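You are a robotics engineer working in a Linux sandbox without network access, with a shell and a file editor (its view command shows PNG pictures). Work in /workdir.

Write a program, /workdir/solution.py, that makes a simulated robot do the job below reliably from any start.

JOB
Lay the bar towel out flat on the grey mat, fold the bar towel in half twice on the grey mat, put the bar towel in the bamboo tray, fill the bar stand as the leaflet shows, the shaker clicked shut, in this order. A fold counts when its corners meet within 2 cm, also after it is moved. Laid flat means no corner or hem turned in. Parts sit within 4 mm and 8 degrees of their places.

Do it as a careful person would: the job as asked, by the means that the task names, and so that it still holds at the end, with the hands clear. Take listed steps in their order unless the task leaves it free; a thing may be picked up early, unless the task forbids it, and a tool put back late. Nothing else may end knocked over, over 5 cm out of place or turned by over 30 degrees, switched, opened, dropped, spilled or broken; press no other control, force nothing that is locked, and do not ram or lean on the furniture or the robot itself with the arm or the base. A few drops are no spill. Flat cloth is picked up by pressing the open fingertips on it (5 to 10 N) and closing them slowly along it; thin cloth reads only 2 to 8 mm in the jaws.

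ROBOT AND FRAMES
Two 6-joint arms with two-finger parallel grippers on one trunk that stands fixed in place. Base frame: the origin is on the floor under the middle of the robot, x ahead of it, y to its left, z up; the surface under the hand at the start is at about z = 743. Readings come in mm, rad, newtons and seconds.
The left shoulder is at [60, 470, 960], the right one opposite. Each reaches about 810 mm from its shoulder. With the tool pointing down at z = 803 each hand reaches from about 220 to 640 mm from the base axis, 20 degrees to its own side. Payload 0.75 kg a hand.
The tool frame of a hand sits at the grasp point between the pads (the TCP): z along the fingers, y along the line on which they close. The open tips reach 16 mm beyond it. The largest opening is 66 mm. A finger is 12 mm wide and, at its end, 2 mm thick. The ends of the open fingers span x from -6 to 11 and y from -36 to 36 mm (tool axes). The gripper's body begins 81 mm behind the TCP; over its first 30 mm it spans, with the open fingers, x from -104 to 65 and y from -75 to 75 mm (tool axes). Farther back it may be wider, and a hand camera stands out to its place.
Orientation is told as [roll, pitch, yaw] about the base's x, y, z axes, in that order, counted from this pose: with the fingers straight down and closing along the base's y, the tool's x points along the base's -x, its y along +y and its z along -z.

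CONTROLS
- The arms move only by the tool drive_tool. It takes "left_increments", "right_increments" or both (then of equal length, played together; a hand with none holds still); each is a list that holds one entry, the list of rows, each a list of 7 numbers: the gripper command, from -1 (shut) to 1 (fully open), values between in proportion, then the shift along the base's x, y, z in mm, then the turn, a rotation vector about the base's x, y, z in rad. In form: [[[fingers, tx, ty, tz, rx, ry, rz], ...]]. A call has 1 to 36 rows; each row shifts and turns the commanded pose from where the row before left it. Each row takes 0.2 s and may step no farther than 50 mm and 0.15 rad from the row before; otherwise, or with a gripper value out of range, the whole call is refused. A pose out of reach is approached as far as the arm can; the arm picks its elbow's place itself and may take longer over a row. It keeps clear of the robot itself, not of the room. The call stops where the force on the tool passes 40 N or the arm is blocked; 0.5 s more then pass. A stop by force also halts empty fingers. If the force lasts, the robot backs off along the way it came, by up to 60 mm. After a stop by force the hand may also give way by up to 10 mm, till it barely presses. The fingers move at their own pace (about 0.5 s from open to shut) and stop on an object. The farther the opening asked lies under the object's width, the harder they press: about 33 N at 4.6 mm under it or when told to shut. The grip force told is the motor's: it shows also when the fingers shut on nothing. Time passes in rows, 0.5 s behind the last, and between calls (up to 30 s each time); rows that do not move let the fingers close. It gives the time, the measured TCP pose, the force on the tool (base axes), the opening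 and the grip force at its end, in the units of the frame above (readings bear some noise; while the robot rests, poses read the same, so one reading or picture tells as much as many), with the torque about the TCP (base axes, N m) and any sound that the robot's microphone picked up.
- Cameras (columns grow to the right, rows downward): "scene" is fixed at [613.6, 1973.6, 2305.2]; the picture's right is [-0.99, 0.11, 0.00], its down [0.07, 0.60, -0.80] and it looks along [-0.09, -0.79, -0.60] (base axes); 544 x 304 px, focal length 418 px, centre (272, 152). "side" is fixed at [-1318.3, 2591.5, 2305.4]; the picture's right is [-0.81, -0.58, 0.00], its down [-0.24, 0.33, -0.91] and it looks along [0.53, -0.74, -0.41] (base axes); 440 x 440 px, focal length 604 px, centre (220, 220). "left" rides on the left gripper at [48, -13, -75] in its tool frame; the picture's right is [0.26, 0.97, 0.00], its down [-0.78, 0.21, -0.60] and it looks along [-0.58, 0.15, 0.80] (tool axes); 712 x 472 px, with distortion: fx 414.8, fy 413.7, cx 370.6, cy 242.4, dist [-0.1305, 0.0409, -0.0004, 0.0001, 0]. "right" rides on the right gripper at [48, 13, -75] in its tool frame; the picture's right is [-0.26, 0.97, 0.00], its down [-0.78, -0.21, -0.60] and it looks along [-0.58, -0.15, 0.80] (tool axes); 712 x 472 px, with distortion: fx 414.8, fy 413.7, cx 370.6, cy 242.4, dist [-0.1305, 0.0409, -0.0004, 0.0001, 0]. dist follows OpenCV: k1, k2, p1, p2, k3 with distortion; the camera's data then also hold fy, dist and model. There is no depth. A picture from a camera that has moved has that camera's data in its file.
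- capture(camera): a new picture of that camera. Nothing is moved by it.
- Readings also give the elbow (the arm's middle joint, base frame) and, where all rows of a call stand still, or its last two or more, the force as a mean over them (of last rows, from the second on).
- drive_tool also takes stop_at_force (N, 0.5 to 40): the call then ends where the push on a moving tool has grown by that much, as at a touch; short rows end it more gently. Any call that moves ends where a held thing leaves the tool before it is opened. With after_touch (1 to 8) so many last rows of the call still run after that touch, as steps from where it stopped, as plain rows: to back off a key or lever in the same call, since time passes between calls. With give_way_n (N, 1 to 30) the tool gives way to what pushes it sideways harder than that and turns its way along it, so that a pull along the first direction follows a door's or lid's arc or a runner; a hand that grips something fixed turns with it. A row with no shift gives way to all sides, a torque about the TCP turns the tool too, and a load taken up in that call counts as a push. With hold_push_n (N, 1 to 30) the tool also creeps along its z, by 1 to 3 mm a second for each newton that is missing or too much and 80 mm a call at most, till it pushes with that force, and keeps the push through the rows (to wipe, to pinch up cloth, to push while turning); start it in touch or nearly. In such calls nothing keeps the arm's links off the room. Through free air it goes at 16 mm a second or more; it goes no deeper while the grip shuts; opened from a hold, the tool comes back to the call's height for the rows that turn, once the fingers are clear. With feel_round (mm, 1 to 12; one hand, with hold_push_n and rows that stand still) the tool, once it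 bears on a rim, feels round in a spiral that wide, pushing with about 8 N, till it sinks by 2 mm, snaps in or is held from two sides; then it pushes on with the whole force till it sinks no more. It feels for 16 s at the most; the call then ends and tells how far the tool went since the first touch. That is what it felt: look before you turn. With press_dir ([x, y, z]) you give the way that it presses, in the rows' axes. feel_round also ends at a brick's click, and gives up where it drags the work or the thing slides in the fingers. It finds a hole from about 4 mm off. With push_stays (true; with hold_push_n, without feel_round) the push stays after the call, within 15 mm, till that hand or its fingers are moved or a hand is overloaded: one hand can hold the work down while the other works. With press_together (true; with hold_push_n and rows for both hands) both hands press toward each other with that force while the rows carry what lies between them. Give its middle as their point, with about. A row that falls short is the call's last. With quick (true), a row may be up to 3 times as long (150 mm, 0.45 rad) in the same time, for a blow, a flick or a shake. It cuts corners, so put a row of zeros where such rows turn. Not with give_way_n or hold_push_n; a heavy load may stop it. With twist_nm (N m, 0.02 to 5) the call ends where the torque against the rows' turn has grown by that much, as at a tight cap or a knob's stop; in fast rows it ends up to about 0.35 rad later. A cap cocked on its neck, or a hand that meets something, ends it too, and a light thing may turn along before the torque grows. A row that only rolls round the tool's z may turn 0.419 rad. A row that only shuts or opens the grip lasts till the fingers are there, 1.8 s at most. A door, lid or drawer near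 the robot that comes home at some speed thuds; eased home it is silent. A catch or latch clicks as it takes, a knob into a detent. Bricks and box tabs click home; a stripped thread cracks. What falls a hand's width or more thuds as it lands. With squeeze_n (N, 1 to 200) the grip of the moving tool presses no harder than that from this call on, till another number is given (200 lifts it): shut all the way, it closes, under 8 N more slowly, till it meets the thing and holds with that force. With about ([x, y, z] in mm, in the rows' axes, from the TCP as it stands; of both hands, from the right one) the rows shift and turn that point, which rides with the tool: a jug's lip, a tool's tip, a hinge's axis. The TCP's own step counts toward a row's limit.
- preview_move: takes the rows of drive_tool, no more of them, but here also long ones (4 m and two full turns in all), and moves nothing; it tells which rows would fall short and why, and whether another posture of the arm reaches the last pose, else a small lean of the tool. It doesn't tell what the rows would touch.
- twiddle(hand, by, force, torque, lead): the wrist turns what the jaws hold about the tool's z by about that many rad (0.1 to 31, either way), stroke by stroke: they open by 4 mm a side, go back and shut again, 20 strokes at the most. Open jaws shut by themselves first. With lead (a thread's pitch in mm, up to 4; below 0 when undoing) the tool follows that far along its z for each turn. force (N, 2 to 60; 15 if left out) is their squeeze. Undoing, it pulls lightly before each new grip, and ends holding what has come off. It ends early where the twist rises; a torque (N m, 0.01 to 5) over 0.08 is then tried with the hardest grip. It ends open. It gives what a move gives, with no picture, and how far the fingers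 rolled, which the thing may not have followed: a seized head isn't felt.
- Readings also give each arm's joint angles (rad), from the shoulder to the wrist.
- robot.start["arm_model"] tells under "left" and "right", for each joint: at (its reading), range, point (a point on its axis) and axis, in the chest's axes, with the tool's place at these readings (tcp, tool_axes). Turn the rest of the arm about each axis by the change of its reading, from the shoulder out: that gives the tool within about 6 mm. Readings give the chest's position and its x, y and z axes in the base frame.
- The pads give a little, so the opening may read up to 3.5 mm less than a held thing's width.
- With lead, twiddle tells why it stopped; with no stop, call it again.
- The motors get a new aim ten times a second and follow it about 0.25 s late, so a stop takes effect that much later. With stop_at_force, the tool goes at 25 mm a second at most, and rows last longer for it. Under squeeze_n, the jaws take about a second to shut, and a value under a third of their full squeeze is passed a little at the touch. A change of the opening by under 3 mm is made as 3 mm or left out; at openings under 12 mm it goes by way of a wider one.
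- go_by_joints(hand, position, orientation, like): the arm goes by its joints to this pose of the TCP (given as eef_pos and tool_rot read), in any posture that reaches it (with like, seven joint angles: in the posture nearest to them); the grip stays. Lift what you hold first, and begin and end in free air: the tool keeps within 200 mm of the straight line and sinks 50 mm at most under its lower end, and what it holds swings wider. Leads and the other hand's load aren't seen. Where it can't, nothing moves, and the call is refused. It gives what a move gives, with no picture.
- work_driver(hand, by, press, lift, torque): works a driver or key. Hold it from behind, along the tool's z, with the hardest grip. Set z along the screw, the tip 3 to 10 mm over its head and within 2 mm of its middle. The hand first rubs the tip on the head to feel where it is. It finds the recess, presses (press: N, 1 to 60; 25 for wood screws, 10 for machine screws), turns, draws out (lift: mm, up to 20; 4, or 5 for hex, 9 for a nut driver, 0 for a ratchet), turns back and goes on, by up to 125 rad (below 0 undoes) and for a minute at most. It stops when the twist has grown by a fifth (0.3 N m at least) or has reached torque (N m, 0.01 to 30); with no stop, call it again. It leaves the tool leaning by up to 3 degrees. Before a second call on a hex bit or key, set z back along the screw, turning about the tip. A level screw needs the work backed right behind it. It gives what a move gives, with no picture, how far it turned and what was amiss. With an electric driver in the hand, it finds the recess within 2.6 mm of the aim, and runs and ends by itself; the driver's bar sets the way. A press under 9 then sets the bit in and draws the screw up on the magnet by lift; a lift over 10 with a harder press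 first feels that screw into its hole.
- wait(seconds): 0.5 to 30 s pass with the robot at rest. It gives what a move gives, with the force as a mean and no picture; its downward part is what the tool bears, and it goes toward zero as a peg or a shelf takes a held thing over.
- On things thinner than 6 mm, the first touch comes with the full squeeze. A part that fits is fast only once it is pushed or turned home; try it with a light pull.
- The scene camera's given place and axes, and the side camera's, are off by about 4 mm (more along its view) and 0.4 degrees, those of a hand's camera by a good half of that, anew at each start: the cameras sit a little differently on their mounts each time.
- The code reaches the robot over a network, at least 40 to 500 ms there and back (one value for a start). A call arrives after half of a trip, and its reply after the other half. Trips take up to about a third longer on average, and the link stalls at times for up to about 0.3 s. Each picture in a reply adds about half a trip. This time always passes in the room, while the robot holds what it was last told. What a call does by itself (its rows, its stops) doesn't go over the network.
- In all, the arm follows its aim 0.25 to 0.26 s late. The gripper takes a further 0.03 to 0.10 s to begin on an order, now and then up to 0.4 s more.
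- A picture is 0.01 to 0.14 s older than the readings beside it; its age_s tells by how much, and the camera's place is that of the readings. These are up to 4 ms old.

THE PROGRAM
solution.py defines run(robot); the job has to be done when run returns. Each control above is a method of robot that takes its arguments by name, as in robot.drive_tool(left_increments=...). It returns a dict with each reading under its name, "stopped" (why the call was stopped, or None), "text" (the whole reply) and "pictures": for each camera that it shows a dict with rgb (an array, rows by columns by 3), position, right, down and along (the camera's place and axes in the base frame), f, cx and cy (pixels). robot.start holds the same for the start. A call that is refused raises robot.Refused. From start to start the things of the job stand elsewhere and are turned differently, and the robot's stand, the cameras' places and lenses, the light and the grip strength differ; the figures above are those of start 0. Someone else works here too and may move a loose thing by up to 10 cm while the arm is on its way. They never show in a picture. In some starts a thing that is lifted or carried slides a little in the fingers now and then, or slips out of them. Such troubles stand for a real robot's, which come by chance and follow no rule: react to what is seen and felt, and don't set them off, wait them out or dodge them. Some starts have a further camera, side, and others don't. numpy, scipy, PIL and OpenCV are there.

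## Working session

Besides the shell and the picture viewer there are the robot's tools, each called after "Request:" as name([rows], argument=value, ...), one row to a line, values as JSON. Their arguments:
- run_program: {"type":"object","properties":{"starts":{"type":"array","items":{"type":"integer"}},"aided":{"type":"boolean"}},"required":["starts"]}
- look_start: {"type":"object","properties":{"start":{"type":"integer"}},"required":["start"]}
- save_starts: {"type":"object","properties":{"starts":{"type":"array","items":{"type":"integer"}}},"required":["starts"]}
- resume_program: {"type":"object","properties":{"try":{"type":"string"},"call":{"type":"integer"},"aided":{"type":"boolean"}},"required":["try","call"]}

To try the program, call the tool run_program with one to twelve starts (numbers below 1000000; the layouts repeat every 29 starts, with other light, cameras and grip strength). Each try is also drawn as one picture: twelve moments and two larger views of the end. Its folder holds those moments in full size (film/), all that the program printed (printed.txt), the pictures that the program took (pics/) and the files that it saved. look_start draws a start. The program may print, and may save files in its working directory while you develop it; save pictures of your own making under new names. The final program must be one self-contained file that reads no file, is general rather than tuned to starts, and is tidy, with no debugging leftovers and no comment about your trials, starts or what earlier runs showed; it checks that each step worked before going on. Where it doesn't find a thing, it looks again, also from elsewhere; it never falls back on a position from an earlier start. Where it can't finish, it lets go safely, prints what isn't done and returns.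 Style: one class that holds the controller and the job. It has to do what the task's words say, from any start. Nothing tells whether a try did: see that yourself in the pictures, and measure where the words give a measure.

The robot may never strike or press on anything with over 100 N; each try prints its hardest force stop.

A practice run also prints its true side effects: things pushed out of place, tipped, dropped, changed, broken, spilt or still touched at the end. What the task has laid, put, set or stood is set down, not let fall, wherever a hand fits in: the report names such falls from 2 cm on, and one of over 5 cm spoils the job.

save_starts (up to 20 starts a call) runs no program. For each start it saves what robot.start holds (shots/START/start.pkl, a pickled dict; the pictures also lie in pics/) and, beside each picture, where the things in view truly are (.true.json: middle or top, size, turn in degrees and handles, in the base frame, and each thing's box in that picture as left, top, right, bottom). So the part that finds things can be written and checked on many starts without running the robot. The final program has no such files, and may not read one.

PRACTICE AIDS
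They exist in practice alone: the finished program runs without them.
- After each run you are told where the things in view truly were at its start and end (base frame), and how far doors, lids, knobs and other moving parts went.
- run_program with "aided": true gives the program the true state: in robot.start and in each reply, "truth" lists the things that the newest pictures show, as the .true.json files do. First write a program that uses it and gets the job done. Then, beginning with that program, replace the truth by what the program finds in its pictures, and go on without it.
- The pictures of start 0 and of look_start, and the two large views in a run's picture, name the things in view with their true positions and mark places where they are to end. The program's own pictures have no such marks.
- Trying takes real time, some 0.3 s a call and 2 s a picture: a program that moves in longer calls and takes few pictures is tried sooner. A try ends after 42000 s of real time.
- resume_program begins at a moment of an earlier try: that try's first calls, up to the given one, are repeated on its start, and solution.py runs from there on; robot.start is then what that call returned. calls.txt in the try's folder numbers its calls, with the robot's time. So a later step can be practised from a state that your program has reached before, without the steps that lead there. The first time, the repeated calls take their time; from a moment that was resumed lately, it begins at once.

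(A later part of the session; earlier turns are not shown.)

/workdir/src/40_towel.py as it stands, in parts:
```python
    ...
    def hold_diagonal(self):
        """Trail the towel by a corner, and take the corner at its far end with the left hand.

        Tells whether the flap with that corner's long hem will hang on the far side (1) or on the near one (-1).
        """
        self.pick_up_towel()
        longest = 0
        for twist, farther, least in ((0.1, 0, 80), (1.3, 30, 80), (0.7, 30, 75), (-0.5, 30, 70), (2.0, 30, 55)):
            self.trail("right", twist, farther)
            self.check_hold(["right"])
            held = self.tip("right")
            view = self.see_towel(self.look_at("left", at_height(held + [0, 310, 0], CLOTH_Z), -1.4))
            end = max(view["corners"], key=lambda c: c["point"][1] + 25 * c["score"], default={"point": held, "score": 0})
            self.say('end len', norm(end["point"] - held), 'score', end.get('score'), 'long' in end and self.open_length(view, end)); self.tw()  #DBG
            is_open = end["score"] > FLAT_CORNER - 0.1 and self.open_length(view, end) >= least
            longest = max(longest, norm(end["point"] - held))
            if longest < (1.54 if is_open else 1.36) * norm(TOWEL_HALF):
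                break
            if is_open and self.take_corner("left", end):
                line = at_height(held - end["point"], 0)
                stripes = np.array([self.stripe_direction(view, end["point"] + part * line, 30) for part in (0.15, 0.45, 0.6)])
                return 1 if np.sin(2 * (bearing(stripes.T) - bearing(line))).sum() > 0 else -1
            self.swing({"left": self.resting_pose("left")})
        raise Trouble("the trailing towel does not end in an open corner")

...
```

```bash
cd /workdir; python3 tools/ov.py 101 | sed 's/end in an open corner/E/g'; python3 tools/tips.py '101_*'; python3 tools/layers.py '101_*'
```

```text
155 72:A30 t398 W1 L L 163:FLAT(0.98) 192:d382[-1,7] 197:d375[-1,8] 204!folded towel do not meet! TOWEL FAILED
157 72:A30 t312 83!E! 96:A30 t375 t418 W1 L 170!is not in right hand! 206!is not in right hand! 225:A46 t385 t373 t379 t383 t360 266!E! 279:A46 t317 t324 t314 t317 t312 319!E! 332:A30 t367 W-1 L L 413!towel does not lie flat! TOWEL FAILED
158 80:A30 t376 t389 W1 L 176!stopped while they carried towel! 195:A30 t357 t393 W-1 231:A30 W1 L 267:FLAT(0.99) 293:d373[1,3] 298:d360[2,4] 305:d12[-3,4] 324:d6[-2,-1] DONE
159 72:A30 t387 W-1 103:A30 W1 115!flap does not lie open! 128:A30 t424 W-1 L L 209:FLAT(1.0) 235:d376[3,4] 240:d366[2,4] 247:d4[-1,2] 266:d5[-2,0] DONE
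174 72:A30 t401 W1 121!is not in left hand! L 181:FLAT(0.99) 207:d373[1,4] 212:d369[1,6] 219:d15[11,6] 238:d14[6,7] DONE
177 72:A30 t401 94!is not in left hand! 113:A30 t407 W1 L 161:A30 t302 173!E! 186:A46 t338 t307 204!E! 217:A46 223!is not in right hand! 235:A46 t349 t322 t341 t345 t300 276!E! 289:A30 t422 W1 L 359!is not in left hand! 377!towel does not lie flat! TOWEL FAILED
179 72:A42 t196 83!E! 96:A30 t404 t320 W-1 131:A46 137!is not in right hand! L 185:FLAT(0.98) 214:d376[1,3] 219:d366[2,4] 226:d11[-2,3] 245:d11[-3,1] DONE
180 72:A30 t389 W1 L L 152:FLAT(0.99) 180:d375[0,3] 185:d370[0,3] 192:d17[-2,4] 211:d14[-5,0] DONE
182 72:A42 t182 83!E! 96:A46 102!is not in right hand! 114:A30 t380 t378 W1 149!flap does not lie open! 162:A30 t426 W-1 L 231!stopped while they carried towel! 250:A30 t368 W1 L 302:FLAT(1.0) 328:d374[2,3] 333:d364[2,5] 340:d16[-3,5] 359:d22[-2,7] DONE
189 70:A30 t397 t369 t365 t393 W1 L L 171:FLAT(0.96) 197:d376[0,4] 202:d370[0,4] 209:d7[-3,0] 228:d7[-2,1] DONE
192 72:A30 t396 t383 t400 W1 L L 168:FLAT(0.99) 196:d379[0,4] 201:d370[0,4] 208:d10[-2,3] 227:d6[0,0] DONE
01_155   122 c1: 83 z3  c2: 54 z2  c0: 85 z1  c3: 81 z2  dg02 11 dg13  4
01_155   163 c0: 78 z3  c3: 84 z2  c1: 84 z1  c2: 78 z9  dg02 -5 dg13  8 F1 L[2, 2] R[19, -2]
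01_157   154 c3: 83 z3  c0: 82 z1  c2: 86 z1  c1: 14 z13 dg02  0 dg13 21
01_157   188 c3: 76 z3  c0: 82 z1  c2: 80 z1  c1: 23 z13 dg02 12 dg13 37
01_157   382 c1: 27 z11 c2: 62 z13 c0: 84 z1  c3: 84 z13 dg02  8 dg13 25
01_157   413 c0: 82 z1  c3: 78 z1  c1:  6 z15 c2: 80 z1  dg02  1 dg13 20
01_158   156 c1: 84 z-3 c2: 75 z1  c0: 86 z1  c3: 81 z1  dg02  4 dg13 -1
01_158   267 c3: 87 z2  c0: 82 z1  c2: 79 z8  c1: 87 z7  dg02  7 dg13 -1 F1 L[2, 3] R[1, 4]
01_159   178 c2: 63 z9  c1: 77 z14 c3: 84 z1  c0: 79 z5  dg02 12 dg13 12
01_159   209 c3: 81 z1  c0: 82 z6  c2: 84 z1  c1: 86 z1  dg02  4 dg13  0 F1 L[-2, 0] R[3, 5]
01_174   139 c1: 86 z1  c2: 80 z4  c0: 80 z1  c3: 78 z1  dg02  2 dg13 -1
01_174   181 c0: 28 z12 c3: 79 z1  c1: 83 z2  c2: 79 z1  dg02 10 dg13  0 F1 L[1, 2] R[19, 2]
01_177   340 c2: 46 z1  c1: 78 z1  c3: 86 z1  c0: 67 z12 dg02 13 dg13  8
01_177   377 c3: 86 z4  c0: 82 z1  c2: 82 z4  c1: 77 z3  dg02 -2 dg13 13
01_179   155 c3: 82 z-2 c0: 85 z-2 c2: 82 z1  c1: 79 z1  dg02  2 dg13 23
01_179   185 c3: 79 z3  c0: 75 z1  c2: 87 z1  c1: 88 z1  dg02 -3 dg13  0 F1 L[1, 3] R[1, 6]
01_180   121 c1: 68 z1  c2: 81 z3  c0: 86 z1  c3: 83 z1  dg02  0 dg13  2
01_180   152 c0: 72 z2  c3: 83 z1  c1: 72 z10 c2: 80 z1  dg02 -1 dg13  5 F1 L[0, -4] R[0, -3]
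01_182   211 c1:-26 z1  c2: 81 z1  c0: 84 z8  c3: 53 z1  dg02  2 dg13 14
01_182   302 c2: 82 z1  c1: 35 z9  c3: 79 z8  c0: 86 z7  dg02  4 dg13 18 F1 L[3, 2] R[0, -5]
01_189   140 c1: 60 z1  c2: 76 z1  c0: 84 z1  c3: 87 z5  dg02 12 dg13  2
01_189   171 c0: 64 z12 c3: 81 z1  c1: 82 z6  c2: 75 z2  dg02  0 dg13  3 F1 L[1, 0] R[1, 1]
01_192   136 c1: 81 z2  c2: 78 z4  c0: 81 z1  c3: 83 z1  dg02  0 dg13  5
01_192   168 c0: 86 z7  c3: 84 z2  c1: 89 z1  c2: 78 z2  dg02 -5 dg13  3 F1 L[3, -4] R[2, 0]
01_158  sh  3  4 |  -1,  0  -1, 12   3, 10 d12 [-3,4] | g4.0    0,  2   2,  6   4,  5 z 3 d 6/ 7 [-2,-1]
01_159  sh  0  5 |   2,  4   3,  2   2,  0 d 4 [-1,2] | g10.6   3,  3   3, -2   1, -2 z14 d 5/16 [-2,0]
01_174  sh  2  2 |  -1, -1  10,  2  -5, -1 d15 [11,6] | g7.7    0, -1  10, -1  -1,-12 z 3 d14/14 [6,7]
01_179  sh  3  6 |  -2, -1   9,  1   9,  2 d11 [-2,3] | g9.0    0, -1  10, -1  11, -3 z 4 d11/12 [-3,1]
01_180  sh -4 -3 |  -2,  4   7, 16   8, 10 d17 [-2,4] | g8.1   -1,  3   3,  8   6, -6 z 7 d14/14 [-5,0]
01_182  sh  2 -5 |  -2,  1   3,  6   0,-10 d16 [-3,5] | g7.6   -2, -2   2,  4  -3,-18 z13 d22/25 [-2,7]
01_189  sh  0  1 |  -1,  1   5,  0   6, -1 d 7 [-3,0] | g9.0    0,  0   6, -2   6, -5 z 3 d 7/ 9 [-2,1]
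01_192  sh -4  0 |  -2,  5   5,  7   7,  0 d10 [-2,3] | g9.9    0,  1   6,  2   5, -2 z 3 d 6/ 7 [0,0]
[-1.5  1.   5.   4.   4.5  0.  -0.   0.5  4.6  0.8  4.6 -3.8]
[0.7 3.  3.  4.4 4.4 2.2 0.1 2.2 3.  4.1 3.7 3.4]
```

```bash
cd /workdir && wc -l src/*.py && cat src/00_head.py
```

```text
    87 src/00_head.py
   262 src/05_funcs.py
   256 src/10_arm.py
   179 src/20_calib.py
   217 src/30_cloth_vision.py
   466 src/40_towel.py
   213 src/50_bar_vision.py
   286 src/60_bar.py
    25 src/90_main.py
  1991 total
"""Fold the bar towel into its tray, then fill the bar stand as the leaflet shows.

Lengths are in mm and angles in rad. A pose is a pair (position, rotation matrix) in the base frame.
"""
from contextlib import suppress

import cv2
import numpy as np
from scipy import ndimage
from scipy.optimize import least_squares
from scipy.spatial.transform import Rotation

HANDS = ("left", "right")
SIDE = {"left": 1, "right": -1}
OTHER = {"left": "right", "right": "left"}
UP = np.array([0.0, 0.0, 1.0])
FINGERS_DOWN = np.diag([-1.0, 1.0, -1.0])

JOINTS = [0, 1, 3, 4, 5, 6]
# How far each joint trails its command: by friction, and for each N m of load by more friction and by yielding.
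JOINT_PLAY = np.array([2.7, 7.0, 2.0, 2.6, 4.2, 2.4]) * 1e-3
LOAD_PLAY = 1.8e-3
JOINT_GIVE = np.array([8.0, 4.5, 5.5, 12.0, 12.0, 0.0]) * 1e-3
# Expected size of an arm's errors: joint zeros, bending per N m of its own weight, shift of its foot.
ARM_ERROR = np.r_[np.radians([1, 1, 1, 3, 3, 3]), np.radians([0.01, 0.1, 0.2, 0.3, 0.6, 0.3]), 6, 3, 2]
# The front and the top of the beam that bears the arms.
BEAM_X, BEAM_Z = 170.0, 850.0

FULL_OPENING = 66.0
TIP = np.array([3.5, 0.0, 15.7])
PAD = np.array([3.0, 0.0, 8.0])
# Straight edges of a finger in the tool frame; y counts outward from the pad.
FINGER_EDGES = np.array([[[7.0, 0.0, 15.65], [0.0, 0.0, 15.69]],
                         [[-2.91, 0.32, 12.0], [-12.57, 2.97, -15.0]],
                         [[8.78, 3.97, 12.0], [13.31, 13.18, -10.0]]])

TABLE_Z = 740.0
MAT_Z = 743.0
MAT_HALF = np.array([170.0, 220.0])
CLOTH_Z = MAT_Z + 1
TRAY_Z = 746.0
TRAY_RIM_Z = 762.0
TRAY_HALF = np.array([101.5, 126.5])
CHART_ORIGIN = np.array([160.0, -720.0, 0.0])
CHART_SIZE = (720, 1400)

TOWEL_HALF = np.array([137.0, 187.0])
# How far the outermost stripes lie from the two long hems.
STRIPE_MARGINS = (15.3, 23.3)
STRIPE_PITCH = 58.85
SPREAD_TRIES = 16
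TOWEL_TRIES = 4
PINCH_FORCE = 5.5
FLAT_CORNER = 0.55
HEM_INSET = 16.0
HEM_BITE = 22.0
SHEAR = 20.0
CLOTH_GAP = 0.25
PLEAT = 52.0
STRIP_LEAN = 0.25
STRIP_MIDDLE = 68.0
BACK_BITE = 22.0
BACK_THICK = 14.0
BACK_NUDGE = 12.0
BACK_ROLL = -0.3
EDGE_ROLL = 0.35

# Outlines of the round bar parts: pairs of height and radius, from the foot up.
PROFILES = {name: np.array(profile, float) for name, profile in {
    "tin": [(0, 24.5), (75, 27.6), (100, 27.7)],
    "dome": [(0, 26.5), (7.9, 26.5), (8, 28.8), (18, 28.8), (26, 26), (32, 20), (36, 12.6), (48.5, 12)],
    "cap": [(0, 16.8), (20, 16.8), (23, 14.8)],
    "jigger": [(0, 17.5), (35, 9), (39, 9), (74, 17.2)],
    "bottle": [(0, 14), (3, 15.4), (55, 15.5), (67, 7.5), (72.9, 7.5), (73, 9.3), (90, 9.3)],
    "muddler": [(0, 12.5), (30, 13), (72, 8), (84, 8), (107, 11), (114, 11), (123, 8.6), (125, 5)]}.items()}
# The stand's holes: distance along it from its middle, and radius.
HOLES = {"tin": (-74.7, 27.1), "jigger": (-8.2, 19.6), "bottle": (43.9, 17.2), "muddler": (89.3, 14.6)}
STAND_HALF = np.array([110.0, 40.0])
STAND_Z = 770.0
OVER_BAR_Z = 940.0
BAR_TRIES = 12
GOOD_FIT = 0.5
TOUCH_FORCE = 6.0
LABEL_DEGREES = 125
# For each part, in the leaflet's order: the height at which it is gripped, and how deep it sinks into its seat.
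GRIPS = {"tin": (94, 22), "dome": (46.5, 8), "cap": (16, 13.5), "jigger": (69, 22), "bottle": (81, 22), "muddler": (111, 22)}
SITS_ON = {"dome": "tin", "cap": "dome"}
```

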